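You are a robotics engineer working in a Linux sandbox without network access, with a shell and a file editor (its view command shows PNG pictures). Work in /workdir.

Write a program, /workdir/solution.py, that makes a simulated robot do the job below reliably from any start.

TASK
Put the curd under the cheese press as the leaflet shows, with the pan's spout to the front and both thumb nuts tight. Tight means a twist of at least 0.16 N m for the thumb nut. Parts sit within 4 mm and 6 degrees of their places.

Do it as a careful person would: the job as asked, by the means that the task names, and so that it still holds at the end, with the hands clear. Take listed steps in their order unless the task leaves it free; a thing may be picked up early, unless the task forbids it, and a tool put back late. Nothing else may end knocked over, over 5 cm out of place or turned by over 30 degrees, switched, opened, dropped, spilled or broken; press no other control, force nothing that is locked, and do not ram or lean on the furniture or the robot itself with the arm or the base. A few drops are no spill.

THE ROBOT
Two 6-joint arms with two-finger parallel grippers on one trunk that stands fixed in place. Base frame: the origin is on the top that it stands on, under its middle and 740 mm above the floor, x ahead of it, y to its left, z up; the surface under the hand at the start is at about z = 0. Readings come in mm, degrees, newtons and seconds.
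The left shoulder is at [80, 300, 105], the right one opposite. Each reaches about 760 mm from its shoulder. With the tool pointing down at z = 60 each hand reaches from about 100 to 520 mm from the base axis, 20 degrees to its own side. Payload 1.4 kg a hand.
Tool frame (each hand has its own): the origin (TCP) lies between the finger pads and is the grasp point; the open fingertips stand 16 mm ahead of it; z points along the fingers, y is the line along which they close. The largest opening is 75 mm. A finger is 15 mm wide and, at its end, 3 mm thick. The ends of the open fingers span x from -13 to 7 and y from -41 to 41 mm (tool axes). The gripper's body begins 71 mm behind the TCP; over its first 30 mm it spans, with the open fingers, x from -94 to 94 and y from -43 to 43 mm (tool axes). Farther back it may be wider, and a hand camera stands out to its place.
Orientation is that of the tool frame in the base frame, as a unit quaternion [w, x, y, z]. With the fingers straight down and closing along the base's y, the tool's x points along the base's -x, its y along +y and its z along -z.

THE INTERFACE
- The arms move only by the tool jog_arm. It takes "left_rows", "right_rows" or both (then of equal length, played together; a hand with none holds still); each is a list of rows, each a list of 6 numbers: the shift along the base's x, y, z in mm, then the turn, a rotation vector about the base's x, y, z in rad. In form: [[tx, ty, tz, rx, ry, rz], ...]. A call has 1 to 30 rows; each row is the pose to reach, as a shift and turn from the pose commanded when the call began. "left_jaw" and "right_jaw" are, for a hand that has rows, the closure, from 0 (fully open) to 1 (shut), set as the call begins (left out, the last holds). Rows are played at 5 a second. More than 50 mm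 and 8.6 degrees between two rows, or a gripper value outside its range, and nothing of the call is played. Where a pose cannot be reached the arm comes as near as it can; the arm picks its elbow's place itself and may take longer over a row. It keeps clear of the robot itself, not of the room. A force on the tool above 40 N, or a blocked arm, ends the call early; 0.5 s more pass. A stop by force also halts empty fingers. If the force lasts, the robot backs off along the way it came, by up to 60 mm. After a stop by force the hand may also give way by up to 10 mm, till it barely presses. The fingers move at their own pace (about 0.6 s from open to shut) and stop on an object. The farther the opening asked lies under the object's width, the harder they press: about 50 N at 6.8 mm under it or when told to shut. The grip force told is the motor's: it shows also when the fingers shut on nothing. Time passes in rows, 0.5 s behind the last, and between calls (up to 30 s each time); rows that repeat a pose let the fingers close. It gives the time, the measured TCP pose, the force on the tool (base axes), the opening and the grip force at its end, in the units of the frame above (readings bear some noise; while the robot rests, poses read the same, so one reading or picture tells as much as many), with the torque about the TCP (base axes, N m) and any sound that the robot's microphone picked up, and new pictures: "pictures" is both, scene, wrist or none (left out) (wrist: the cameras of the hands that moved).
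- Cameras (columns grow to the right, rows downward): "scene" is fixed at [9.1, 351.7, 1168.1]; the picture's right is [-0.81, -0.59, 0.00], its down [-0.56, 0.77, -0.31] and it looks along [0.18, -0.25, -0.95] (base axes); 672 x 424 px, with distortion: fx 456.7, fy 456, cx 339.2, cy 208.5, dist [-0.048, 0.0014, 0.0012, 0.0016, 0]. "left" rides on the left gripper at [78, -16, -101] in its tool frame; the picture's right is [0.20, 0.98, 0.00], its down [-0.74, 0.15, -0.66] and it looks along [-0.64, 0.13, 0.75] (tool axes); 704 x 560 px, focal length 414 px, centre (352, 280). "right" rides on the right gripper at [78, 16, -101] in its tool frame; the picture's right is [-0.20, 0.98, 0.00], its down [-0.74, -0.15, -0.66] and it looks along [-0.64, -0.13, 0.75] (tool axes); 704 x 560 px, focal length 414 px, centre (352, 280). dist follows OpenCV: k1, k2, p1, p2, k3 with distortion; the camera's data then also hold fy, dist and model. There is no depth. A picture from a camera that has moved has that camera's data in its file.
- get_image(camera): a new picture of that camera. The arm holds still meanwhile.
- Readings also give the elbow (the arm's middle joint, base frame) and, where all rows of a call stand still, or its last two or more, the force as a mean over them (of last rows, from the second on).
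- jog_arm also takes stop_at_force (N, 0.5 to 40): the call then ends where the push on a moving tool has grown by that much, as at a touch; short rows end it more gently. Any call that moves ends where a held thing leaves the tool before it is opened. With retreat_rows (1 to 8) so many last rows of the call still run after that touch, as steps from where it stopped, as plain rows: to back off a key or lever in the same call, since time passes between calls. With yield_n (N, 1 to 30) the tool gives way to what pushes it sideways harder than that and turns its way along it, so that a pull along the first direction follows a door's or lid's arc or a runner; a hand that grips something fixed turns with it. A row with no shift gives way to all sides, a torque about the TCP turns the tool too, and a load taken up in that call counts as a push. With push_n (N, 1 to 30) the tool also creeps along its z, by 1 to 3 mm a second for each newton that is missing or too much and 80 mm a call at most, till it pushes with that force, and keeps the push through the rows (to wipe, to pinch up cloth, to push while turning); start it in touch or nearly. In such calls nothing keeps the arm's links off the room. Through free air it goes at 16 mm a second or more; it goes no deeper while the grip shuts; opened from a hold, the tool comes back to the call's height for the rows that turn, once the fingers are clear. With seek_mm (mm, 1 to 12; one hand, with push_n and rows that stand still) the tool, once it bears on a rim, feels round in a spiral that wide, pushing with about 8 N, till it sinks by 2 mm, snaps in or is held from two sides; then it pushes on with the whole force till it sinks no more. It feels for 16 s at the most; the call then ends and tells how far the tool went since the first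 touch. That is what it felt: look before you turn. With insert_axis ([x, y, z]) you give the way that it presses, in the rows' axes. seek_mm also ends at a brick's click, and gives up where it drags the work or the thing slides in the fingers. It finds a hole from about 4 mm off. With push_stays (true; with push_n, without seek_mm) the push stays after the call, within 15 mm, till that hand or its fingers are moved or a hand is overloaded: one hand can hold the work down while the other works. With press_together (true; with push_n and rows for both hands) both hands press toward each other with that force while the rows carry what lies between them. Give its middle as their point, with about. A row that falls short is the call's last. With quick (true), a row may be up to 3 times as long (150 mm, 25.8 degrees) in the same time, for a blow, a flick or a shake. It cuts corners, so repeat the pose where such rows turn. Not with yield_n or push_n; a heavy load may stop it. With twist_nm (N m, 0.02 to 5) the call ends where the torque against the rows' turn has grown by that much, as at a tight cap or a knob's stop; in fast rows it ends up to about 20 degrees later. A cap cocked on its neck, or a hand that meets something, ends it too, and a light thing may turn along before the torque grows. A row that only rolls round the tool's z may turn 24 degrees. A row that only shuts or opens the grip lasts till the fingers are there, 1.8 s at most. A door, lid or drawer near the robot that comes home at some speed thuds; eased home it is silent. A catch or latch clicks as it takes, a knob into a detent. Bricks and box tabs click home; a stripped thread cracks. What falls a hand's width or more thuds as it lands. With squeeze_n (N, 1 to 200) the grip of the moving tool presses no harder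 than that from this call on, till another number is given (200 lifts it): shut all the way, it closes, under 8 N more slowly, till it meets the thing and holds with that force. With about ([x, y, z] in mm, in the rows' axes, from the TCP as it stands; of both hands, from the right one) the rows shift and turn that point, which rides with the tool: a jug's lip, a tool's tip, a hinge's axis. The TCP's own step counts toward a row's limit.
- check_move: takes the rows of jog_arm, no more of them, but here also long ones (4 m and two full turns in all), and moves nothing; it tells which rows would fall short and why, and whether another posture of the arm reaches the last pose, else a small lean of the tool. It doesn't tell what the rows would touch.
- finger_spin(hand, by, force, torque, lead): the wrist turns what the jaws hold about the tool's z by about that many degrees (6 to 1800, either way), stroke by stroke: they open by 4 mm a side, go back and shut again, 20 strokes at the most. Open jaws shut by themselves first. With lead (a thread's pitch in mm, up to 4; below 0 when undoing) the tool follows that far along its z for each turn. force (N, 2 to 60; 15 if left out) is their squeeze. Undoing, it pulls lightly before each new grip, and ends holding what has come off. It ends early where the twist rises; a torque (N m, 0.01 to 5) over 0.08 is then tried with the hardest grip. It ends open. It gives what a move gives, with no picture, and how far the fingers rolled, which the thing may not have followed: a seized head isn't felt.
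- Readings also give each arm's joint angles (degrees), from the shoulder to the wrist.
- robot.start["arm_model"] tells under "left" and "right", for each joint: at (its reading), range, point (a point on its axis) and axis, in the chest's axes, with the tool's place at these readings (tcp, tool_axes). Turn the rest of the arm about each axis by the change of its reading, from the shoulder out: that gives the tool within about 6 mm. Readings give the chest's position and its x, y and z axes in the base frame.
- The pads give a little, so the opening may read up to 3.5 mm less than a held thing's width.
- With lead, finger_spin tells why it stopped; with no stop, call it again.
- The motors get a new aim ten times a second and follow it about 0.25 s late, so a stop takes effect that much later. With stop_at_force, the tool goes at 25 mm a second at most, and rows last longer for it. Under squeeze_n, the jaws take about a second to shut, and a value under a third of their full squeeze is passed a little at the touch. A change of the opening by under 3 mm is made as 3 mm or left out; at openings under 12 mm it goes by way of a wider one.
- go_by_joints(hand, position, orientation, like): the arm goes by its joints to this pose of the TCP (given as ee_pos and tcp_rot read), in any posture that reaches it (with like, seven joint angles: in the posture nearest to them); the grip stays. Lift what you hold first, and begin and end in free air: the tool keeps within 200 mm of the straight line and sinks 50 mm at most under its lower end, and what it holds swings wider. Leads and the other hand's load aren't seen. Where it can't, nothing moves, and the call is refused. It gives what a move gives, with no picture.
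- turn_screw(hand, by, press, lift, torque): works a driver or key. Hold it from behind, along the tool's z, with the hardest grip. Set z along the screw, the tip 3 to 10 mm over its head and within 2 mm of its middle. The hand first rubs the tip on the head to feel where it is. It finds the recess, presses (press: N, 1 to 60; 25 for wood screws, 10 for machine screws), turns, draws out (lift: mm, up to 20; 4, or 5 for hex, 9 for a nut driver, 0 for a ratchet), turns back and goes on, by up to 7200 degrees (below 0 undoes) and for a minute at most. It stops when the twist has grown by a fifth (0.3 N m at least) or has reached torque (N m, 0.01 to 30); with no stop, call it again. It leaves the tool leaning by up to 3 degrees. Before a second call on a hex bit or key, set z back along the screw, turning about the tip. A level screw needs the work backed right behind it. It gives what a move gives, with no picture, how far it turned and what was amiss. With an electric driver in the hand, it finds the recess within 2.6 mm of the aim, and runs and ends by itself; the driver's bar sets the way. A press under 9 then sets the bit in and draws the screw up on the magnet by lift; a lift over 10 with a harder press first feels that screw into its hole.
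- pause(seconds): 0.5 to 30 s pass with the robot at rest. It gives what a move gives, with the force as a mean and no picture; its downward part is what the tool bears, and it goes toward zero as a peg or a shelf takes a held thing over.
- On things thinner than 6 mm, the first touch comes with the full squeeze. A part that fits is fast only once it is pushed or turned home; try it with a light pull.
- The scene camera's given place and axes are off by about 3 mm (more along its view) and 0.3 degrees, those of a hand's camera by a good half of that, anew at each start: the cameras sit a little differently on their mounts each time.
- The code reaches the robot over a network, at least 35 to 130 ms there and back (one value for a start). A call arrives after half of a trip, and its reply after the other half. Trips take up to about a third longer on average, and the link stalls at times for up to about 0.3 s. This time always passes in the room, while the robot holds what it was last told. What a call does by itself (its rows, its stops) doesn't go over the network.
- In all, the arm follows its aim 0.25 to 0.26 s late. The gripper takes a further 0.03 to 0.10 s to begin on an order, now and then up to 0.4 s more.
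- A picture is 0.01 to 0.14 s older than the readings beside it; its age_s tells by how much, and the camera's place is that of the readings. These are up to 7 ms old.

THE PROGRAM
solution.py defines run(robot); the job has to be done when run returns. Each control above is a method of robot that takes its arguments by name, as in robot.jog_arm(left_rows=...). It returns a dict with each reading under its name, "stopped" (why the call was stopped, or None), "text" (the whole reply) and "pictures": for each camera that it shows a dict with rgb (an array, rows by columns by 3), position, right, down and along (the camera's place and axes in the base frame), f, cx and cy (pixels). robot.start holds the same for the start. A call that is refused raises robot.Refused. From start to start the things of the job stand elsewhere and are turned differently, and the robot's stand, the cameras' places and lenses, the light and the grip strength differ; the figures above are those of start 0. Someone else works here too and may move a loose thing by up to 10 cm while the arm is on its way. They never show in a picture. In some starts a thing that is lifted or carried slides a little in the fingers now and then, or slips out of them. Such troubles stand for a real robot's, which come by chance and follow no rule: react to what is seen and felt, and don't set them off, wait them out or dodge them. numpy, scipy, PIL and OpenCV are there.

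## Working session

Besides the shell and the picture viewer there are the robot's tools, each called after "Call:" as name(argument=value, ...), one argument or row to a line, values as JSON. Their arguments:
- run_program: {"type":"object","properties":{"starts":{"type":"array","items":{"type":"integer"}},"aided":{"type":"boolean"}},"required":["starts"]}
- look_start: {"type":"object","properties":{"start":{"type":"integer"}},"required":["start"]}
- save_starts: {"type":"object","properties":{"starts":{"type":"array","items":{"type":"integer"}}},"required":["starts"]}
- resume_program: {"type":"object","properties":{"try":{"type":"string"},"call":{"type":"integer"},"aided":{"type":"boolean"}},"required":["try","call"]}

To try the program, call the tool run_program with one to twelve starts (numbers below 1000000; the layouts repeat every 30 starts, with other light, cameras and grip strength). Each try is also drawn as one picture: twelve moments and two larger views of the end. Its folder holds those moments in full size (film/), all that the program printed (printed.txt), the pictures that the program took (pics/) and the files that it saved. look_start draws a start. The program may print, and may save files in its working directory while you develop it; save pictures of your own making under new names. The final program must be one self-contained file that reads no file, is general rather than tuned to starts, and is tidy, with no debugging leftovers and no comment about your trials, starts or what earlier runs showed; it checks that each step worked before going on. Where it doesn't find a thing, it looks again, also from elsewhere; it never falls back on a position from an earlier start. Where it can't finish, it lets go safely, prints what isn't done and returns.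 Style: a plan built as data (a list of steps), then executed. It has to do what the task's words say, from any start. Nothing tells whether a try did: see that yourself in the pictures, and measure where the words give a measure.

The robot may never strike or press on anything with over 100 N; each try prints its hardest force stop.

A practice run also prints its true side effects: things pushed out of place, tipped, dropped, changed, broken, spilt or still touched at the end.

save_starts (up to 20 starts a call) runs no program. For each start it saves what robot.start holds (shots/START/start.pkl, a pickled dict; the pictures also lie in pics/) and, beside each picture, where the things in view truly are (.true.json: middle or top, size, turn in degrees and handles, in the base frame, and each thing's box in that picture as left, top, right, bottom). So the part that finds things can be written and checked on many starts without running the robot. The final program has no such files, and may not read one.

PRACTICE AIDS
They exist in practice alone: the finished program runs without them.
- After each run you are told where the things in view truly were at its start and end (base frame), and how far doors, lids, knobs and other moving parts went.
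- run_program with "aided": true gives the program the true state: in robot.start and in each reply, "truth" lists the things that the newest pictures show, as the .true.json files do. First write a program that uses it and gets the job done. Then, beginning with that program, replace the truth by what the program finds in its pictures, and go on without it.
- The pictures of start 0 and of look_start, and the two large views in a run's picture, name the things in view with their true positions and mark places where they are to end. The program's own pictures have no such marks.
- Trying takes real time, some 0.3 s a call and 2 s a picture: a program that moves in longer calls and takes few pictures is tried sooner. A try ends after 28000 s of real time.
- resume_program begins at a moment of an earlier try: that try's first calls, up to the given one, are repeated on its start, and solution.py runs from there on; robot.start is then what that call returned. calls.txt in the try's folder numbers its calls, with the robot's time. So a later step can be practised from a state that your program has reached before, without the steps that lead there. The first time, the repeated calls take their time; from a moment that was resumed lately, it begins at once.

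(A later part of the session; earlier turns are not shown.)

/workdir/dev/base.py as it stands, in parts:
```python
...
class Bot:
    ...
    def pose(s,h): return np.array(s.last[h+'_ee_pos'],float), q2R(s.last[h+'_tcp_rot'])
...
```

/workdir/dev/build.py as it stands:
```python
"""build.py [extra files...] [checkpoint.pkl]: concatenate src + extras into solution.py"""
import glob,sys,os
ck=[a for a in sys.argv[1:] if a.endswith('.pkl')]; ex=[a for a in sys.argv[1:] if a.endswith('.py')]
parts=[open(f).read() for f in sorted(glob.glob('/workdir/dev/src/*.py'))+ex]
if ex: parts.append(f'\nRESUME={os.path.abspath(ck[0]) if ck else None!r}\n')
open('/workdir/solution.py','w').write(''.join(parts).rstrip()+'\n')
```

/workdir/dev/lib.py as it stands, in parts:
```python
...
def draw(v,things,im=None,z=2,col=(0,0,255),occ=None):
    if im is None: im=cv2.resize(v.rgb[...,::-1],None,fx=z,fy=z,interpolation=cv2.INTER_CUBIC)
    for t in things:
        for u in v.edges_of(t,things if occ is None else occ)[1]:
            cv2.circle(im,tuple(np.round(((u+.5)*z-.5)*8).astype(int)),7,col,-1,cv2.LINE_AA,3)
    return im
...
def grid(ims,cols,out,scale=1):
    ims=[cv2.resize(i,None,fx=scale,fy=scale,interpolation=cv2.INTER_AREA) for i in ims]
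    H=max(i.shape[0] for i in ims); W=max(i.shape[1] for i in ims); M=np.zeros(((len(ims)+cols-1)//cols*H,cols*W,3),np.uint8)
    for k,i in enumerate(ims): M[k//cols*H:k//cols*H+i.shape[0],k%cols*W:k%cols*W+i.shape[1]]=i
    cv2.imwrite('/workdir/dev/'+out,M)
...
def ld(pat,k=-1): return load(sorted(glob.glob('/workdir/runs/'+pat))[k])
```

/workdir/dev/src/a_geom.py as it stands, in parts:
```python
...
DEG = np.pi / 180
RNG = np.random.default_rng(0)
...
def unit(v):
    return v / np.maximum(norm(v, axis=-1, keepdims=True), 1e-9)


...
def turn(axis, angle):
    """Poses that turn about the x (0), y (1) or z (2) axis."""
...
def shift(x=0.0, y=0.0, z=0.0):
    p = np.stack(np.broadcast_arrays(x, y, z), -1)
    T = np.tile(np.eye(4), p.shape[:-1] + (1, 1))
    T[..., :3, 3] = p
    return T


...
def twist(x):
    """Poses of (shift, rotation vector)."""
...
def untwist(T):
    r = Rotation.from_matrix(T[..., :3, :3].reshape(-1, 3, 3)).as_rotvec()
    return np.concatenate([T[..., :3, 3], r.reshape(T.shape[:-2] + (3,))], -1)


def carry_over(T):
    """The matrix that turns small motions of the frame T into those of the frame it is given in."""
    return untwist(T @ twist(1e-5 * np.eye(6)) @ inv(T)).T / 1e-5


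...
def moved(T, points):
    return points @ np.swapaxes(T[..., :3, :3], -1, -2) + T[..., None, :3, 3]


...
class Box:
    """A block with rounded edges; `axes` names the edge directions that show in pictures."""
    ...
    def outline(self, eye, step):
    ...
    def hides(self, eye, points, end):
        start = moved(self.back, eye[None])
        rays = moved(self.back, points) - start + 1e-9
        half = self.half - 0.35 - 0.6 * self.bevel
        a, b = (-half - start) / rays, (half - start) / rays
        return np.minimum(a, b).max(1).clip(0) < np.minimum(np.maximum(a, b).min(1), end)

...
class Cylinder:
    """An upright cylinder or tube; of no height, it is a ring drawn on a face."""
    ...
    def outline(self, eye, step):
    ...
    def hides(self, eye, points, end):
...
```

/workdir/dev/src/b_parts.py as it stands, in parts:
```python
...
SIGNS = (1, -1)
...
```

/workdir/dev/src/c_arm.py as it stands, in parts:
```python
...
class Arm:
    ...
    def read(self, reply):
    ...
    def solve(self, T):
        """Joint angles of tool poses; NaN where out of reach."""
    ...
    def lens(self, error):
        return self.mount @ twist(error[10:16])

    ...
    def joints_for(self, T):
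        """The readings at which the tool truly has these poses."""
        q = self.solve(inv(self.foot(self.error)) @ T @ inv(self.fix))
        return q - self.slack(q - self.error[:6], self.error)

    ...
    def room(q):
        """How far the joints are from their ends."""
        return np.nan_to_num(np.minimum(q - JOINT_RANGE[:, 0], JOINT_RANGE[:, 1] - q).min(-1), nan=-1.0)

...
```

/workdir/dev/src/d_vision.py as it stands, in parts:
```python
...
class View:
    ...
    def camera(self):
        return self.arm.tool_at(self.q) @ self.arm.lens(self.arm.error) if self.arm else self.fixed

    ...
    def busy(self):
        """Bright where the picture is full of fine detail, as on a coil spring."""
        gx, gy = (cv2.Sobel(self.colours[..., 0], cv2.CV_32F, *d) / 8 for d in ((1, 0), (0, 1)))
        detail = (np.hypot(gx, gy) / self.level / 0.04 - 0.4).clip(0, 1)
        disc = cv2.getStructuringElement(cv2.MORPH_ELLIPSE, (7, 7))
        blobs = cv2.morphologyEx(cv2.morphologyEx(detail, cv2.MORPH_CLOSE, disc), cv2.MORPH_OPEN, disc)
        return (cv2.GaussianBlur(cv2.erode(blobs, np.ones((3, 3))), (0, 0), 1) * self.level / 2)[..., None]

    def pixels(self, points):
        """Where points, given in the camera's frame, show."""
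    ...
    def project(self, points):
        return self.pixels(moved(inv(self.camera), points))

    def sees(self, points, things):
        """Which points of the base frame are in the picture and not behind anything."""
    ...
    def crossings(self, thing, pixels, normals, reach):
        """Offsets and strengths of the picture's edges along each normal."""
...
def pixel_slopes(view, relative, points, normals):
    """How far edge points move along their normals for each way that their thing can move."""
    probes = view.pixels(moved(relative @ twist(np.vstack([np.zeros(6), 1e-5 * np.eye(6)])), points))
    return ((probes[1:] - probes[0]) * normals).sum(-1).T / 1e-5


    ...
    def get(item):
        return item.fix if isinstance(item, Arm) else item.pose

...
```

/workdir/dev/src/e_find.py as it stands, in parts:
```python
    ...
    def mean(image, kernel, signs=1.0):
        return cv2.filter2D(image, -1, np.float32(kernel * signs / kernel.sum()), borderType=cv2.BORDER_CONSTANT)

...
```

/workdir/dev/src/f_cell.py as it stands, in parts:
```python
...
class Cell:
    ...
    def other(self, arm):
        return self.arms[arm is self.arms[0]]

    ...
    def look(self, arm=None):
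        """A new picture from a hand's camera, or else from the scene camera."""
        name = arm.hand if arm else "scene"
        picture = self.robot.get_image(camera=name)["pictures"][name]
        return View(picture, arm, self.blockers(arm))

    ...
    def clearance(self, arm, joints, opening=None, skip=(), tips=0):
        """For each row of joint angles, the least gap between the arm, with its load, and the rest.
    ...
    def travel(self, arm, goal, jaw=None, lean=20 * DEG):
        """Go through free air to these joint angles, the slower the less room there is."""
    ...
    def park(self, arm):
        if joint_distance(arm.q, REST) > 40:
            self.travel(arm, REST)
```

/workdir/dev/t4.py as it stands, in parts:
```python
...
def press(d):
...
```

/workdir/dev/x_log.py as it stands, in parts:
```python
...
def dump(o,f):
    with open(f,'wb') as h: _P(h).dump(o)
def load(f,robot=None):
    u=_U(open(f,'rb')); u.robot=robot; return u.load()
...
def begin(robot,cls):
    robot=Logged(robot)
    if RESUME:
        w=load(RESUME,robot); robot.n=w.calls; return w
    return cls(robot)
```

```bash
cd /workdir; head -52 runs/015_start0/printed.txt | cut -c1-200; ls runs/015_start0
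```

```text
survey 25.360584513
pan left [0.73, -0.98] tilt 5 [57.   22.87 22.96] 26
   look 0.68 [-0.5  -0.22 -0.09 -0.24  0.18  0.16]
   look 0.59 [-0.59  0.32 -0.22  0.22 -0.33 -0.26]
   grip 2.6 [-0.58  0.11 -1.3   0.16  0.02 -0.07] [-0.2   0.1  -0.3   0.15  0.05  0.16] [0.4 0.3 1.3]
   held 0.6 [-0.23 -0.04 -0.67 -0.02  0.35 -0.11] 2.6 [ 0.   1.2 -3.1] [ 0.7  -0.52 -6.61 -0.04  0.42 -0.11]
   place ease 0.7236280779325587
   align 0 {'pan': 0.69, 'press': 0.8} [ 1.54  1.05  1.16  0.24 -0.53  0.32] [array([ 0.72,  1.25, -0.44]), array([-0.15,  1.31,  0.8 ])]
   align 0 {'pan': 0.69, 'press': 0.77} [0.72 0.62 0.09 0.16 0.02 0.08] [array([ 1.26,  1.96, -0.4 ]), array([-0.26,  1.46,  0.79])]
   align 0 {'pan': 0.66, 'press': 0.78} [-0.08 -0.31  0.09 -0.04 -0.12 -0.07] [array([ 0.86,  1.87, -0.42]), array([-0.22,  1.28,  0.81])]
      hover 3 [ 0.32 -0.31  2.45 -0.11  0.   -0.15] [ 0.6 -0.3 -2.5]
      in [-0.14 -0.25 -0.03 -0.35 -0.08 -0.15] [0.6 1.1 1.1]
      wiggled [-0.25 -1.31 -1.72 -1.24 -0.03 -0.4 ] [-0.5  0.9 -0.3]
      hover 4 [ 0.29  1.25  3.13  0.45 -0.22  0.11] [ 0.5 -0.6 -1.7]
      in [ 0.6   1.47 -0.54  0.14 -0.55  0.04] [ 0.2 -1.1  0.5]
      wiggled [-0.09  2.11 -4.28  0.05 -0.33 -0.3 ] [ 0.5 -1.7 -1.2]
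      down [-0.2   1.6   1.91  0.14 -0.4  -0.13] [ 0.4 -0.3 -1.1]
      wiggled [-0.61  1.91  1.69 -0.1  -0.64 -0.12] [ 1.  -1.7  1. ]
      down [-0.67  1.91  1.74 -0.1  -0.48 -0.13] [ 1.  -0.3 -0.4]
      wiggled [-0.33  2.38  1.4  -0.18 -0.57 -0.13] [ 1.4 -2.2  0.2]
   lowered True
   rest [ 0.36  3.46  1.21 -0.02 -0.72 -0.04] [ 1.3 -1.   0.2]
   open [-0.01  0.    0.11  0.17 -0.32  0.01]
   end {'pan': 0.65, 'press': 0.8} [-0.92  2.22  1.43  0.41  0.21  0.2 ]
mould right [1.0, 1.0] tilt 20 [-33.18  28.34  82.4 ] 29
   look 0.97 [-2.11 -0.06 -0.81 -0.14  0.17  0.  ]
   look 0.94 [ 0.6  -0.1  -0.27 -0.1  -0.05  0.  ]
   grip 3.9 [ 0.27  0.09 -0.5  -0.03  0.16  0.07] [ 0.02 -0.72 -1.29 -0.01  0.26  0.09] [-0.8 -0.9 -0.3]
   held 0.89 [ 0.02  0.06  0.42 -0.2  -0.3  -0.  ] 3.9 [ 0.3 -0.7 -3.6] [-1.16 -1.07 -2.94 -0.42  0.45 -0.16]
   place ease 1.0
   align 2 {'pan': 0.66, 'mould': 0.89, 'press': 0.8} [ 0.79 -0.47 -0.59  0.12  0.11 -0.05] [array([-0.1 , -1.05,  0.33]), array([-1.62, -1.33,  0.83])]
   align 0 {'pan': 0.64, 'mould': 0.89, 'press': 0.81} [ 0.04 -0.11  0.03 -0.05 -0.02  0.04] [array([-0.03, -1.06,  0.28]), array([-1.63, -1.3 ,  0.79])]
      hover 4 [ 1.19 -0.06  3.76 -0.15 -0.24 -0.07] [ 0.5 -0.5 -2. ]
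      in [ 0.81  0.39  2.81 -0.01 -0.71 -0.1 ] [-0.7 -0.4  3.3]
      wiggled [ 2.19  0.41  2.75 -0.13 -1.18 -0.  ] [-0.9 -1.3  0.8]
      hover 4 [ 1.48 -0.06  3.09  0.08 -0.26  0.04] [ 0.2  0.3 -2.5]
      in [ 0.48  0.77  2.17  0.2  -0.61  0.1 ] [-0.1 -1.1  2.4]
      wiggled [ 0.79  1.31  1.78  0.47 -0.79 -0.21] [-0.4 -1.7  0.1]
      hover 4 [-0.66 -0.87  5.1  -0.02 -0.02 -0.11] [ 0.9  1.5 -3.1]
      in [ 3.66  0.35  2.62  0.12 -1.29 -0.06] [-0.2  0.  -0.1]
      wiggled [ 7.34  2.06  2.2   0.21 -2.13  0.27] [-0.3 -0.8 -1.5]
   lowered False
   rest [ 7.53  5.14  6.91  0.2  -2.01  0.28] [0.2 0.  0.9]
   open [ 0.  -0.1 -0.2  0.  -0.  -0. ]
   end {'pan': 0.7, 'mould': 0.53, 'press': 0.79} [ 8.91  3.34  7.47  0.36 -3.36  0.28]
follower right [-4.94, 0.66] tilt 20 [-3.42  0.   48.4 ] 32
   look 0.94 [-1.08  0.45 -0.2  -0.01  0.05  0.  ]
   look 0.94 [-0.27  0.31  0.15  0.    0.14 -0.  ]
   grip 40.6 [ 0.25 -0.27 -1.16  0.03  0.02  0.14] [-0.31 -0.61 -1.9  -0.13 -0.    0.09] [0.5 0.3 0.3]
   held 0.92 [-0.11 -0.09  0.44 -0.13  0.21  0.  ] 40.6 [-0.5  0.6 -1.2] [-0.24 -0.23 -4.45 -0.13  0.7  -0.04]
   place ease 0.5783271975093004
   align 2 {'mould': 0.91, 'pan': 0.64, 'follower': 0.83, 'press': 0.86} [ 0.59 -1.47  0.34 -0.04 -0.34 -0.07] [array([-0.4 , -1.48, -0.11]), array([-0.89, -2.29,  0.81])]
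calls.txt
ck0036_pan.pkl
ck0064_aligned.pkl
ck0093_mould.pkl
ck0114_aligned.pkl
ck0147_follower.pkl
ck0173_aligned.pkl
ck0208_bar.pkl
ck0229_aligned.pkl
ck0247_spring.pkl
dbg0039pick.jpg
dbg0041pick.jpg
dbg0046held.jpg
dbg0058align.jpg
dbg0061align.jpg
dbg0064align.jpg
dbg0087end.jpg
dbg0095pick.jpg
dbg0097pick.jpg
dbg0102held.jpg
dbg0111align.jpg
dbg0114align.jpg
dbg0143end.jpg
dbg0149pick.jpg
dbg0151pick.jpg
dbg0156held.jpg
dbg0167align.jpg
dbg0173align.jpg
dbg0202end.jpg
dbg0210pick.jpg
dbg0212pick.jpg
dbg0217held.jpg
dbg0226align.jpg
dbg0229align.jpg
dbg0243end.jpg
dbg0252pick.jpg
film
film.png
log.pkl
pics
printed.txt
solution.py
views0039pick.pkl
views0041pick.pkl
views0046held.pkl
views0058align.pkl
views0061align.pkl
views0064align.pkl
views0087end.pkl
views0095pick.pkl
views0097pick.pkl
views0102held.pkl
views0111align.pkl
views0114align.pkl
views0143end.pkl
views0149pick.pkl
views0151pick.pkl
views0156held.pkl
views0167align.pkl
views0173align.pkl
views0202end.pkl
views0210pick.pkl
views0212pick.pkl
views0217held.pkl
views0226align.pkl
views0229align.pkl
views0243end.pkl
views0252pick.pkl
```

View /workdir/runs/015_start0/dbg0087end.jpg

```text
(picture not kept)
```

View /workdir/runs/015_start0/dbg0114align.jpg

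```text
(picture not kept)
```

```bash
cd /workdir/dev; cat > x_photo.py <<'E'

def photos(w,centre,n,away=(110,170),dips=(10,65),arms=None):
    out=[]
    for arm in arms or w.arms:
        w.park(w.other(arm)); count=60000
        az,roll=RNG.uniform(-np.pi,np.pi,(2,count)); dip=RNG.uniform(*dips,count)*DEG; d=RNG.uniform(*away,count)
        cams=shift(*centre)@turn(2,az)@turn(1,np.pi/2+dip)@shift(z=-d)@turn(2,roll)@turn(0,RNG.uniform(-20,-10,count)*DEG)
        q=arm.joints_for(cams@inv(arm.lens(arm.error))); ok=np.flatnonzero(arm.room(q)>4*DEG)[:2500]; ok=ok[w.clearance(arm,q[ok],0)>22]
        dirs=unit(cams[ok,:3,3]-centre); gaps=2-dirs[:,2]; ch=[]
        for _ in range(min(n,len(ok))):
            k=gaps.argmax(); ch.append(ok[k]); gaps=np.minimum(gaps,norm(dirs-dirs[k],axis=1))
        for k in sorted(ch,key=lambda k:q[k,0]):
            try: w.travel(arm,q[k],jaw=0)
            except Trouble as e: print(e); continue
            out.append(w.look(arm))
        w.park(arm)
    return out
def keep(w,views,name):
    dump((w,views),name+'.pkl')
E
cat > x_exp.py <<'E'
def run(robot):
    w=begin(robot,Worker)
    keep(w,photos(w,w.press.pose[:3,3]+[0,0,25],10,(130,200),(8,75)),'pan')
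    for t in w.things:
        if t.kind in('nut','spring','follower','bar'):
            a=min(w.arms,key=lambda a:norm(a.root[:2,3]-t.pose[:2,3]))
            keep(w,photos(w,t.pose[:3,3]+[0,0,10],5,(120,170) if t.kind!='bar' else (160,220),(15,75),[a]),f'{t.kind}{w.things.index(t)}')
E
python build.py x_log.py x_photo.py x_exp.py ../runs/015_start0/ck0093_mould.pkl
```

```text
(no output)
```

Call:
resume_program(
  try="015_start0",
  call=93,
)

```text
start 0: the program ran to its end; ended at 557 s after 120 calls; force stops 0; side effects: none; picture: runs/016_start0/film.png
truly, at the start (base frame, mm): whey pan middle [357.0, 241.0, 10.0], turned -58.0 degrees; curd mould middle [451.0, -131.0, 41.0], turned -114.0 degrees; wooden follower middle [467.0, -289.0, 32.0], turned 40.0 degrees; cross bar middle [406.0, 459.0, 10.0], turned 156.0 degrees; coil spring middle [155.0, -105.0, 15.0], turned -171.0 degrees; coil spring middle [262.0, -212.0, 15.0], turned -6.0 degrees; thumb nut middle [213.0, 364.0, 7.0], turned 73.0 degrees; thumb nut middle [338.0, 365.0, 7.0], turned 90.0 degrees; leaflet middle [642.0, 8.0, 133.0], turned -87.0 degrees
truly, at the end (base frame, mm): whey pan middle [281.0, -19.0, 32.0], turned -90.0 degrees; curd mould middle [451.0, -131.0, 41.0], turned -114.0 degrees; wooden follower middle [467.0, -289.0, 32.0], turned 40.0 degrees; cross bar middle [406.0, 459.0, 10.0], turned 156.0 degrees; coil spring middle [155.0, -105.0, 15.0], turned -171.0 degrees; coil spring middle [262.0, -212.0, 15.0], turned -6.0 degrees; thumb nut middle [213.0, 364.0, 7.0], turned 73.0 degrees; thumb nut middle [338.0, 365.0, 7.0], turned 90.0 degrees
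```

```bash
cd /workdir/dev; python - <<'E'
import json
for t in json.load(open('/workdir/shots/0/pics/000_scene.true.json'))['things']: print({k:v for k,v in t.items() if k not in('box',)})
E
cat > t29.py <<'E'
exec(open('lib.py').read())
w,views=ld('016_start0/pan.pkl')
grid([v.rgb[::-1,::-1,::-1][100:] for v in views],5,'v.png',0.6)
E
python t29.py
```

```text
{'name': 'whey pan', 'centre': [357.0, 241.0, 10.0], 'size': [128.0, 142.0, 20.0], 'yaw': -58.0, 'tilt': 0, 'foot_top_z': [0.0, 20.0]}
{'name': 'curd mould', 'centre': [451.0, -131.0, 41.0], 'size': [90.0, 90.0, 82.0], 'yaw': -114.0, 'tilt': 0, 'foot_top_z': [0.0, 82.0]}
{'name': 'wooden follower', 'centre': [467.0, -289.0, 32.0], 'size': [82.0, 82.0, 63.0], 'yaw': 40.0, 'tilt': 0, 'foot_top_z': [0.0, 63.0]}
{'name': 'cross bar', 'centre': [406.0, 459.0, 10.0], 'size': [230.0, 30.0, 20.0], 'yaw': 156.0, 'tilt': 0, 'foot_top_z': [0.0, 20.0]}
{'name': 'coil spring', 'centre': [155.0, -105.0, 15.0], 'size': [18.0, 18.0, 30.0], 'yaw': -171.0, 'tilt': 0, 'foot_top_z': [0.0, 30.0]}
{'name': 'coil spring', 'centre': [262.0, -212.0, 15.0], 'size': [18.0, 18.0, 30.0], 'yaw': -6.0, 'tilt': 0, 'foot_top_z': [0.0, 30.0]}
{'name': 'thumb nut', 'centre': [213.0, 364.0, 7.0], 'size': [30.0, 30.0, 14.0], 'yaw': 73.0, 'tilt': 0, 'foot_top_z': [0.0, 14.0]}
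{'name': 'thumb nut', 'centre': [338.0, 365.0, 7.0], 'size': [30.0, 30.0, 14.0], 'yaw': 90.0, 'tilt': 0, 'foot_top_z': [0.0, 14.0]}
{'name': 'leaflet', 'centre': [642.0, 8.0, 133.0], 'size': [420.0, 193.0, 265.0], 'yaw': -87.0, 'tilt': 0, 'foot_top_z': [0.0, 265.0]}
```

View /workdir/dev/v.png

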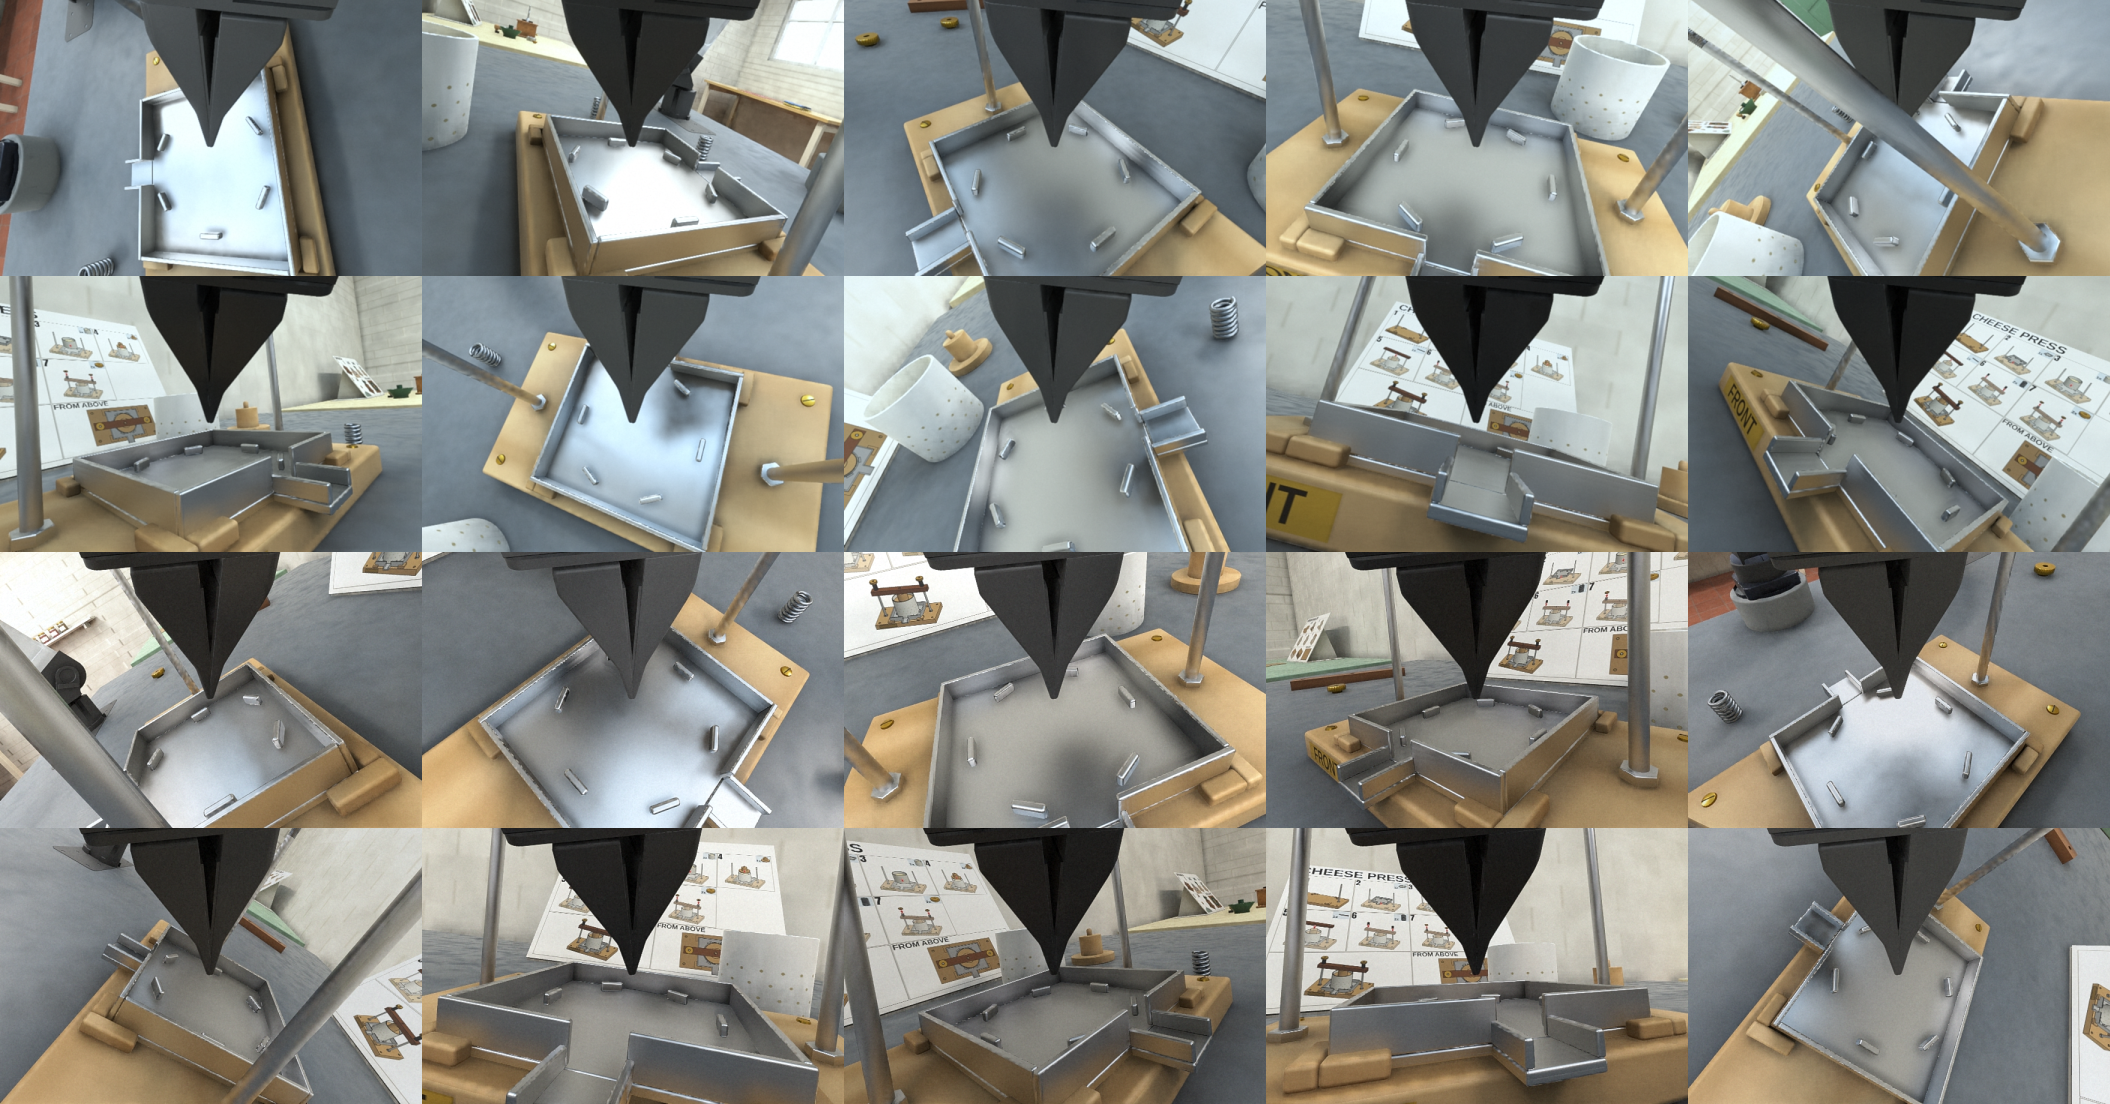

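```bash
cd /workdir/dev; cat > shape.py <<'E'
exec(open('/workdir/dev/lib.py').read())
def raw(solids,eye,step):
    ps=[p for s in solids for p in s.outline(eye,step)]
    return [np.vstack(c) for c in zip(*ps)]+[np.concatenate([np.full(len(p[0]),k) for k,s in enumerate(solids) for p in s.outline(eye,step)])]
def shapefit(views,things,build,P,fixed=(),pose_sd={},around=(),view_sd=(2.5,.4),reaches=(6,5,4,3,2,2,2)):
    """build(P)->{kind:solids}; every view gets own pose"""
    names=[k for k in P if k not in fixed]; P0=dict(P)
    for v in views:
        if v.arm: v.fixed=v.camera; v.cam0=v.fixed; v.arm=None
    n=len(names); N=n+6*len(things)+6*len(views); pose0=[t.pose for t in things]
    for reach in reaches:
        S=build(P); Sp=[build({**P,k:P[k]+1e-4}) for k in names]; rows=[]
        for t in things: t.solids=S[t.kind]
        for vi,v in enumerate(views):
            for ti,t in enumerate(things):
                rel=inv(v.camera)@t.world; eye=inv(rel)[:3,3]; step=3.5*max(norm(rel[:3,3])-t.size/2,80)/413
                pts,tan,own=raw(t.solids,eye,step); ok=~t.hides(eye,pts); ok[ok]=v.sees(moved(t.world,pts[ok]),[u for u in [*things,*around] if u is not t])
                if ok.sum()<4: continue
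                px=v.pixels(moved(rel,pts[ok])); nr=unit(v.pixels(moved(rel,pts[ok]+.2*tan[ok]))-px)[:,::-1]*[1,-1]
                J=np.zeros((ok.sum(),N)); sl=pixel_slopes(v,rel,pts[ok],nr)
                J[:,n+6*ti:n+6*ti+6]=sl; o=n+6*len(things)+6*vi; J[:,o:o+6]=-sl@carry_over(inv(rel))
                for k,s2 in enumerate(Sp):
                    p2=np.vstack([p[0] for s in s2[t.kind] for p in s.outline(eye,step)])
                    if p2.shape==pts.shape: J[:,k]=(((v.pixels(moved(rel,p2[ok]))-px)*nr).sum(1)/1e-4).clip(-20,20)
                rows.append((J,*v.crossings(t,px,nr,reach),own[ok]+100*ti))
        J,off,st,own=(np.concatenate(c) for c in zip(*rows))
        sd=np.r_[np.full(n,3.),np.concatenate([np.array(pose_sd.get(t.kind,(5,5,5,2,2,2)))*U for t in things]),np.tile(np.r_[[view_sd[0]]*3,[view_sd[1]*DEG]*3],len(views))]
        drift=np.r_[[P[k]-P0[k] for k in names],np.concatenate([untwist(inv(a)@t.pose) for a,t in zip(pose0,things)]),np.concatenate([untwist(inv(v.cam0)@v.fixed) for v in views])]
        x=np.zeros(N); ev=np.arange(len(J))
        for width in np.linspace(reach/2+.5,.8,6):
            near=1/(1+((off-(J@x)[:,None])/width)**2); merit=(st/.12).clip(0,1)*near; pk=merit.argmax(1); wt=(merit*near)[ev,pk]
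            H=J.T@(J*wt[:,None])*.3+np.diag(sd**-2.); x=np.linalg.solve(H,J.T@(wt*off[ev,pk])*.3-drift/sd**2)
        for k,name in enumerate(names): P[name]+=x[k]
        for ti,t in enumerate(things): t.pose=t.pose@twist(x[n+6*ti:n+6*ti+6])
        for vi,v in enumerate(views): o=n+6*len(things)+6*vi; v.fixed=v.fixed@twist(x[o:o+6])
    found=((abs(off-(J@x)[:,None])<1.2)&(st>.035)).any(1); sg=np.sqrt(np.diag(inv(H)))
    print(' '.join(f'{k}={P[k]:.2f}({sg[i]:.2f})' for i,k in enumerate(names)))
    for ti,t in enumerate(things):
        t.solids=build(P)[t.kind]
        print(t.kind,t.pose[:3,3],untwist(t.pose)[3:]/DEG,'share',found[own//100==ti].mean().round(2),[float(found[own==100*ti+k].mean().round(1)) if (own==100*ti+k).any() else None for k in range(len(t.solids))])
    return P
def show(views,things,out='v.png',cols=2,z=2,scale=1,crop=None):
    ims=[]
    for v in views:
        im=draw(v,things,z=z)
        if crop:
            u=(v.project(crop[0][None])[0]*z).astype(int); h=crop[1]*z; im=np.pad(im,((h,h),(h,h),(0,0)))[u[1]:u[1]+2*h,u[0]:u[0]+2*h]
        else: im=im[:440*z]
        ims.append(im[::-1,::-1])
    grid(ims,cols,out,scale)
E
cat > t30.py <<'E'
exec(open('shape.py').read())
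w,views=ld('016_start0/pan.pkl'); pan=[t for t in w.things if t.kind=='pan'][0]
def build(P):
    g=type('G',(),P); D=g.deck
    press=[Box((-g.hx,g.hx),(-g.hy,g.hy),(0,D),g.bev)]
    for s in SIGNS:
        at=(0,s*g.ry)
        press+=[Cylinder(7,(D,D+5),at,rims=(),sides=False),Cylinder(g.rr,(D+6,168.5),at,rims=()),Cylinder(3.9,(168.5,196),at,bevel=1)]
        for t in SIGNS:
            z=(D,D+g.bh)
            press+=[Cylinder(g.sr,(D+g.sz,)*2,(t*g.sx,s*g.sy)),Box((t*g.ax0,t*g.ax1),(s*g.ay0,s*g.by0),z,g.bb,axes=(0,1)),Box((t*g.bx0,t*g.ax1),(s*g.by0,s*g.by1),z,g.bb,axes=(0,1))]
    X,Y,T,F,H,B=g.px,g.py,g.wt,g.fl,g.ph,g.pb
    pan=[Box((-X,X),(-Y,Y),(0,F),B,axes=()),Box((-g.se,-X),(-g.sw-g.st,g.sw+g.st),(0,F),B,axes=(1,)),Box((X-T,X),(-Y,Y),(0,H),B,axes=(1,2))]
    for s in SIGNS:
        pan+=[Box((-X,X),(s*(Y-T),s*Y),(0,H),B,axes=(0,)),Box((-X,T-X),(s*g.sw,s*Y),(0,H),B,axes=(1,2)),Box((-g.se,-X),(s*g.sw,s*(g.sw+g.st)),(0,g.sh),B,axes=(0,))]
    for k in range(6): pan.append(Box((g.l0,g.l1),(-g.ll,g.ll),(F,g.lh),B,frame=turn(2,(30+60*k)*DEG),axes=(0,1)))
    return dict(press=press,pan=pan)
P=dict(deck=22,hx=72,hy=125,bev=2,ry=95,rr=3.8,bh=7,sr=4.4,sz=.5,sx=56,sy=110,ax0=59,ax1=66.7,ay0=47,by0=65,by1=72.5,bx0=41,bb=1.2,px=58,py=64,wt=2,fl=3,ph=20,pb=.4,se=84,sw=11,st=2,sh=9,l0=46.5,l1=49,ll=7,lh=8)
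w.press.pose=shift(z=-1.5)@w.press.pose; pan.pose=w.press.pose@shift(-1,1,22)
P=shapefit(views,[w.press,pan],build,P,fixed=('pb',),pose_sd=dict(press=(2,2,2,.01,.01,1)))
print(untwist(inv(w.press.pose)@pan.pose)/U)
print(np.array([untwist(inv(v.cam0)@v.fixed)/U for v in views]).std(0))
dump((w,views,P),'/tmp/panfit.pkl')
show([views[k] for k in (8,13,6,12)],[w.press,pan],scale=.8)
E
time python t30.py
```

```text
deck=22.69(0.12) hx=72.44(0.23) hy=125.53(0.40) bev=3.92(0.15) ry=95.41(0.30) rr=3.96(0.02) bh=6.09(0.07) sr=4.53(0.06) sz=-0.17(0.08) sx=56.29(0.20) sy=110.49(0.36) ax0=59.11(0.19) ax1=67.12(0.22) ay0=47.05(0.16) by0=65.23(0.21) by1=73.01(0.24) bx0=41.04(0.16) bb=0.48(0.12) px=58.13(0.18) py=64.15(0.20) wt=2.89(0.02) fl=3.93(0.05) ph=19.54(0.07) se=84.36(0.27) sw=10.38(0.04) st=2.44(0.05) sh=11.09(0.06) l0=46.25(0.15) l1=49.53(0.16) ll=7.58(0.06) lh=10.04(0.06)
press [296.15 -21.11  -1.53] [0.  0.  0.1] share 0.74 [0.8, None, 0.8, None, 0.9, 0.5, 0.5, 0.8, 0.6, 0.3, None, 0.9, 0.7, 0.9, 0.4, 0.6, 0.9, 0.6, 0.5]
pan [295.43 -20.42  20.92] [0.04 0.1  0.1 ] share 0.78 [None, 0.8, 0.8, 0.8, 0.7, 0.7, 0.9, 0.8, 0.7, 0.7, 0.8, 0.6, 0.8, 0.8, 0.7]
[-0.72  0.69 22.45  0.04  0.1  -0.01]
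[1.12 0.61 1.24 0.22 0.35 0.16]
real	0m31.604s
user	0m57.638s
sys	0m1.034s
```

View /workdir/dev/v.png

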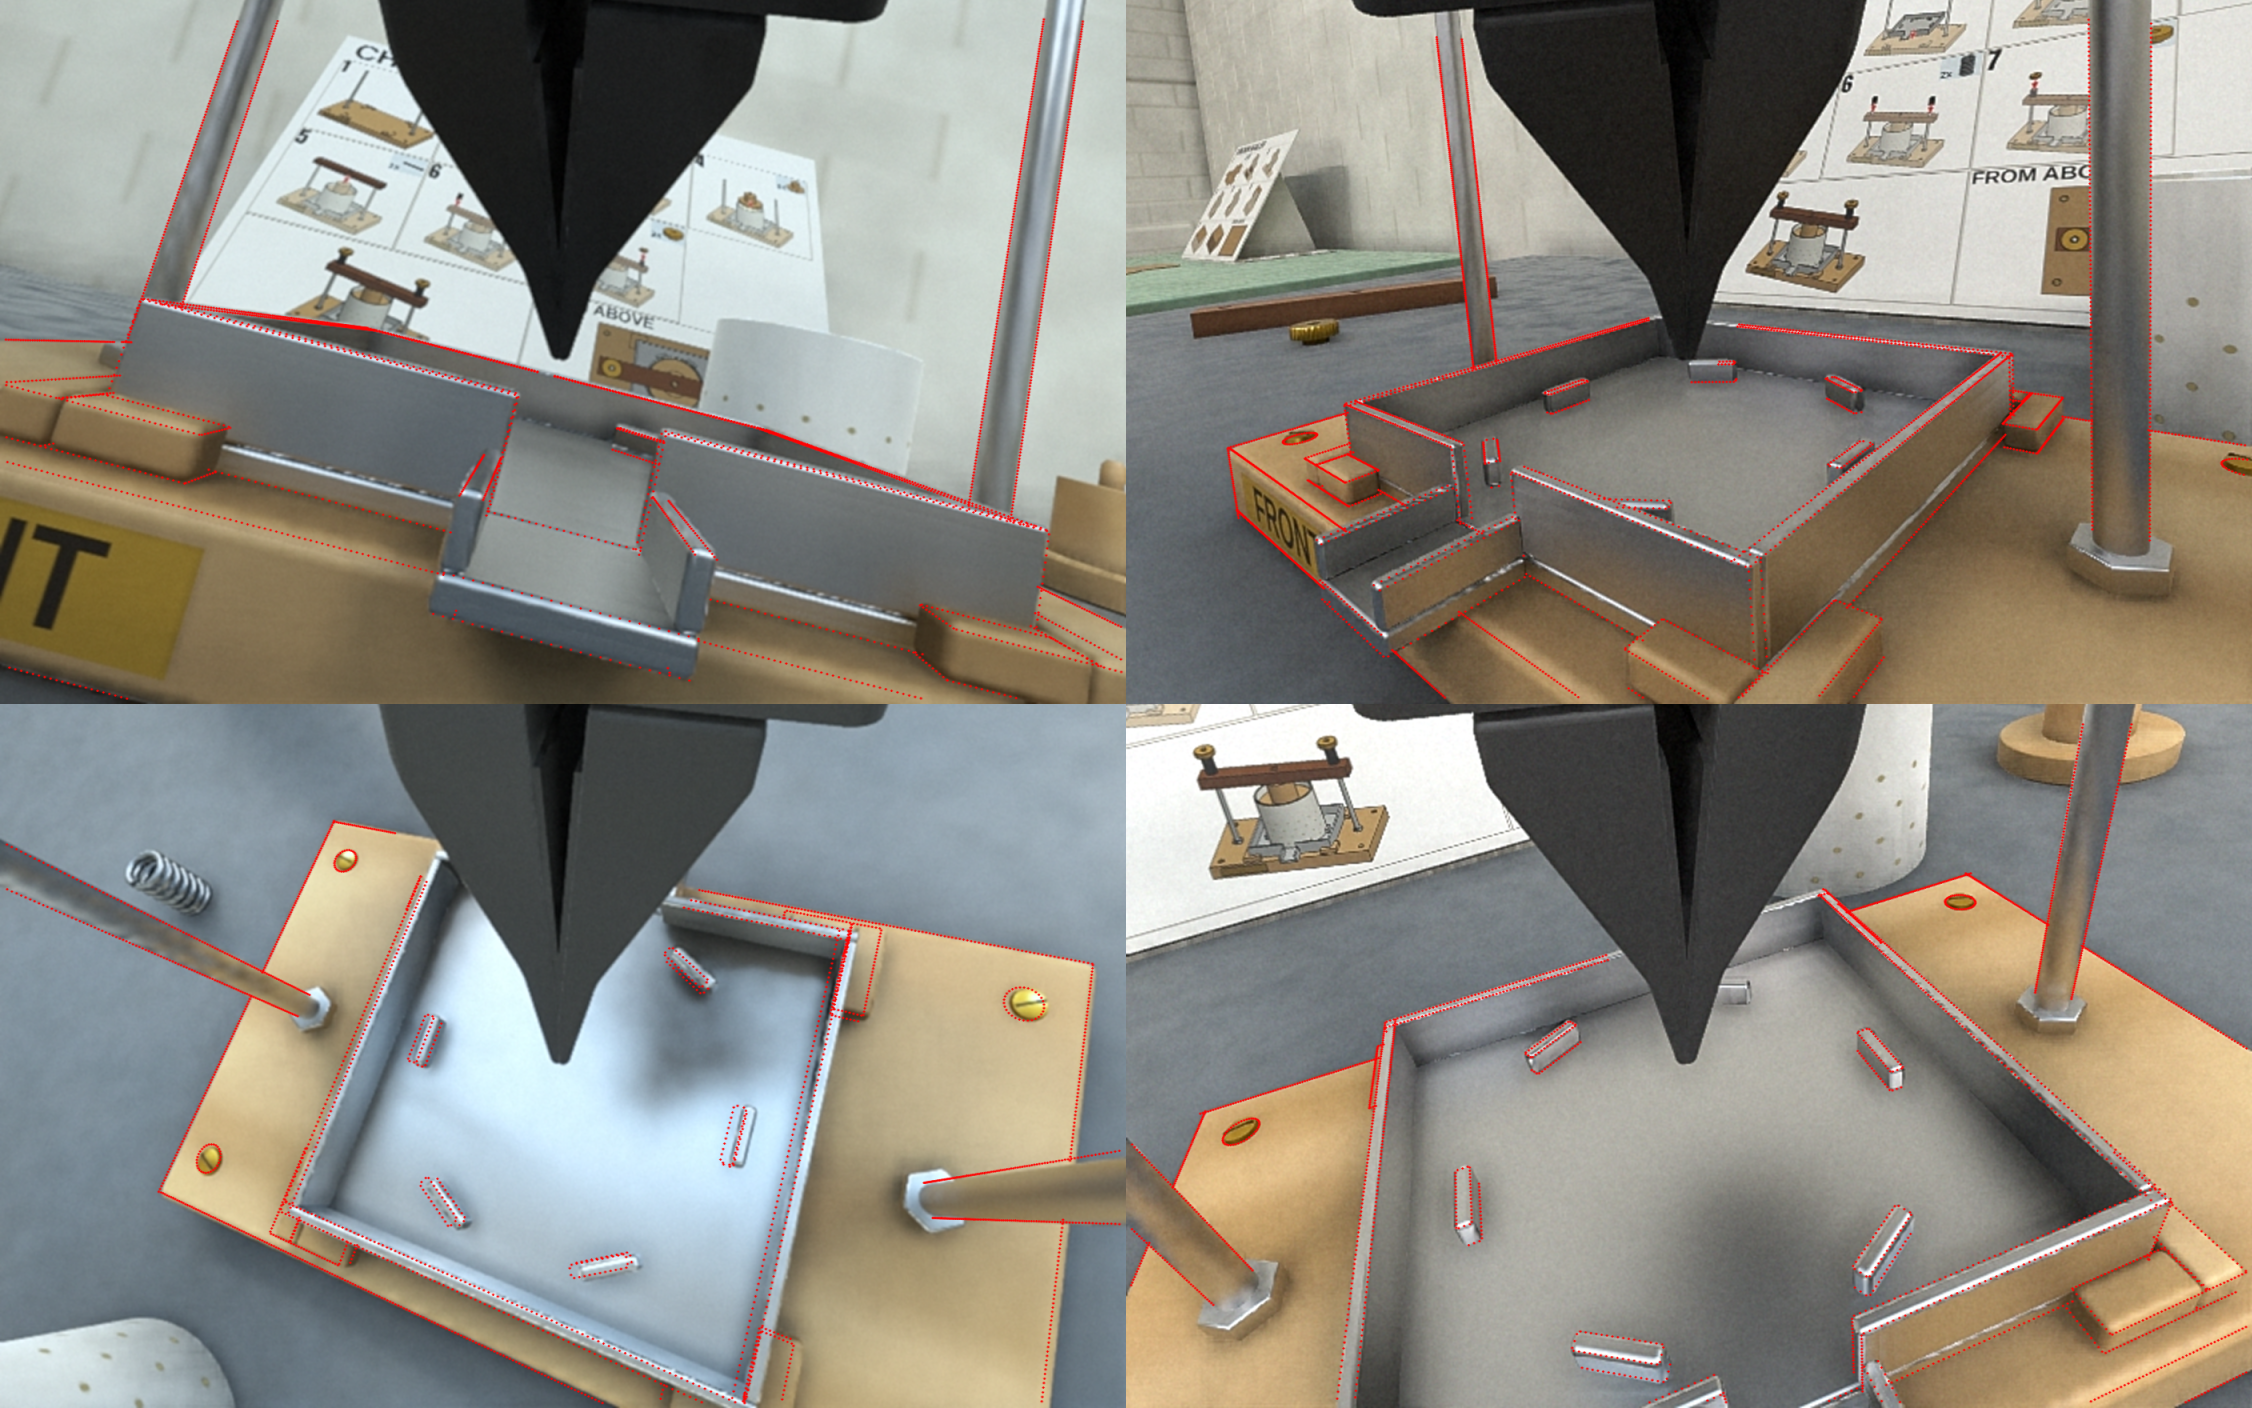

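```bash
cd /workdir/dev; ls ../runs/016_start0/*.pkl; cat > t31.py <<'E'
exec(open('shape.py').read())
ims=[]
for f in sorted(glob.glob('/workdir/runs/016_start0/*[0-9].pkl')):
    w,views=load(f); t=w.things[int(f[-5])]
    if t.kind not in('nut','spring'): continue
    for v in views:
        u=v.project(t.pose[None,:3,3]+[0,0,8 if t.kind=='nut' else 15])[0].astype(int); h=70
        im=np.pad(v.rgb[...,::-1],((h,h),(h,h),(0,0)))[u[1]:u[1]+2*h,u[0]:u[0]+2*h]
        ims.append(cv2.resize(im[::-1,::-1],None,fx=2.5,fy=2.5,interpolation=cv2.INTER_CUBIC))
grid(ims,5,'v.png')
E
python t31.py
```

```text
../runs/016_start0/bar3.pkl
../runs/016_start0/follower4.pkl
../runs/016_start0/nut6.pkl
../runs/016_start0/nut7.pkl
../runs/016_start0/pan.pkl
../runs/016_start0/spring8.pkl
../runs/016_start0/spring9.pkl
```

View /workdir/dev/v.png

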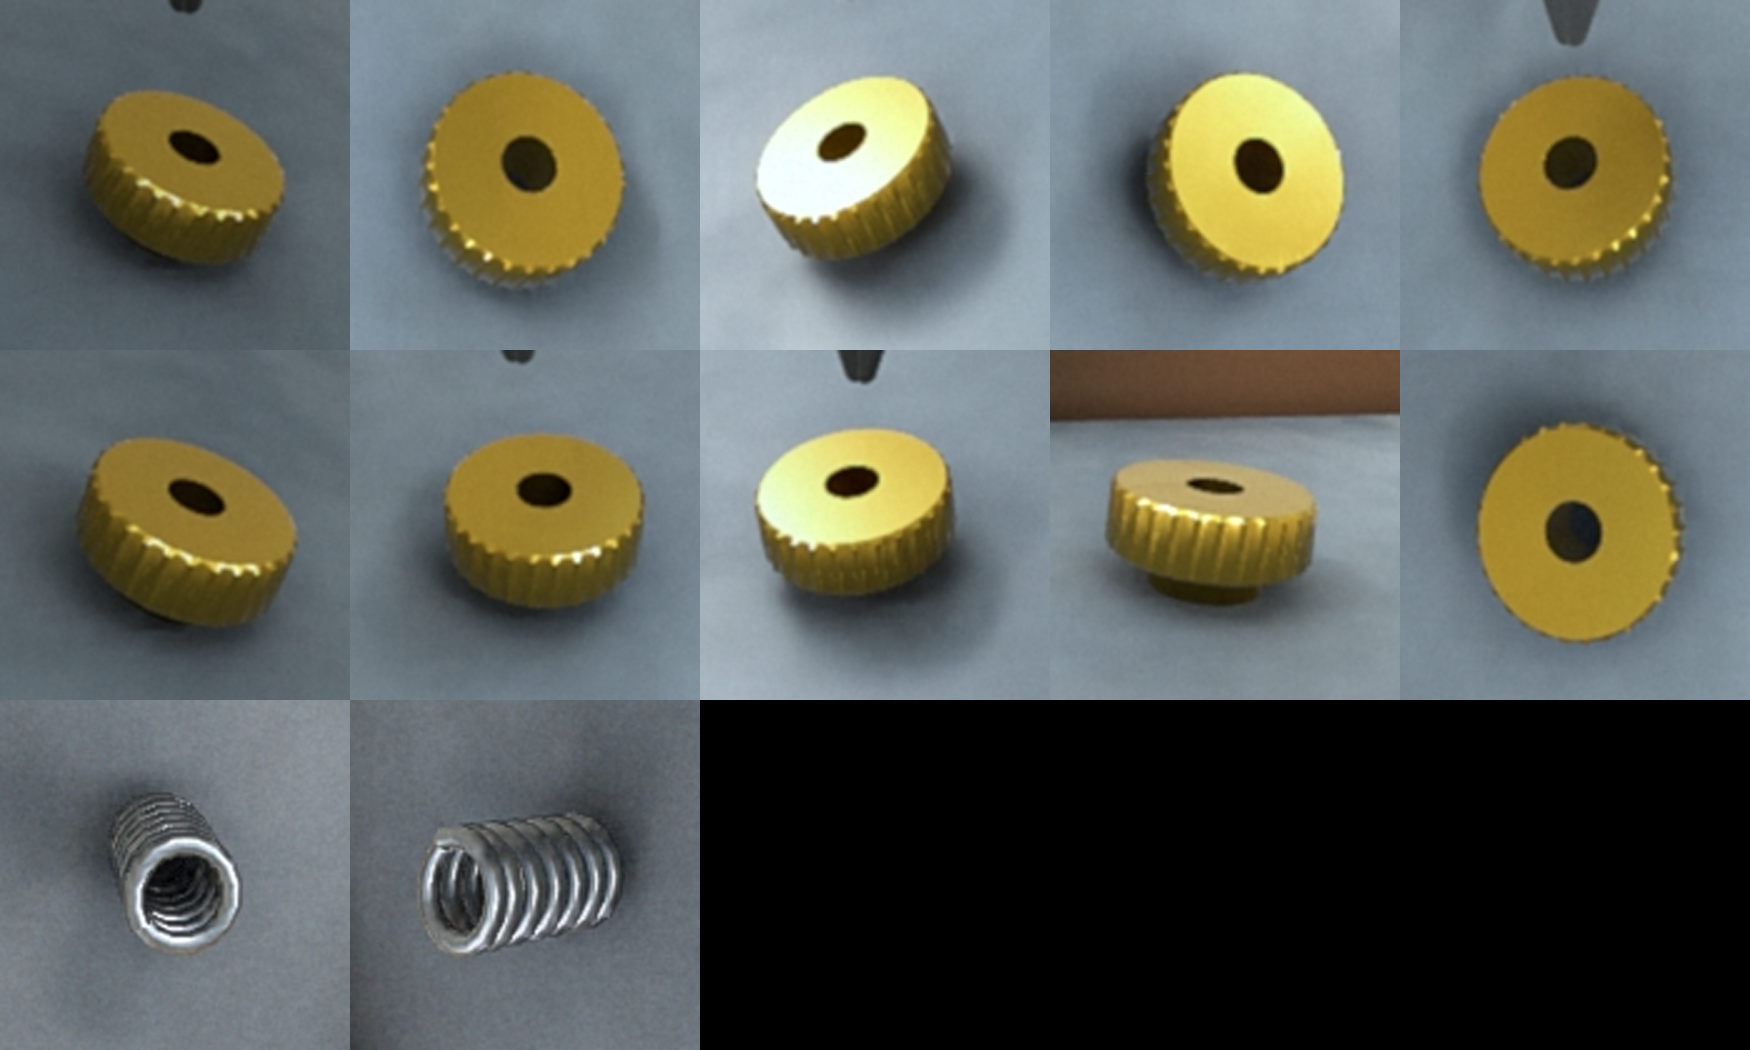

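```bash
cd /workdir/dev; cat > t32.py <<'E'
exec(open('shape.py').read())
S=[]
for f in ['016_start0/spring8.pkl','016_start0/spring9.pkl','015_start0/views0252pick.pkl','015_start0/views0087end.pkl','016_start0/pan.pkl']:
    w,views=ld(f)
    for v in views:
        for t in w.things:
            if t.kind=='spring' and v.sees(moved(t.world,t.body),w.things[:1]).mean()>.9 and norm(v.camera[:3,3]-t.pose[:3,3])<300: S.append((v,t))
ims=[]
for v,t in S[:8]:
    u=v.project(t.pose[None,:3,3]+[0,0,15])[0].astype(int); h=60
    for im in (draw(v,[t],z=2),cv2.resize(np.dstack([(v.busy[...,0]/v.level*500).clip(0,255).astype(np.uint8)]*3),None,fx=2,fy=2)):
        ims.append(np.pad(im,((2*h,2*h),(2*h,2*h),(0,0)))[2*u[1]:2*u[1]+4*h,2*u[0]:2*u[0]+4*h][::-1,::-1])
grid(ims,8,'v.png')
E
python t32.py
```

```text
(no output)
```

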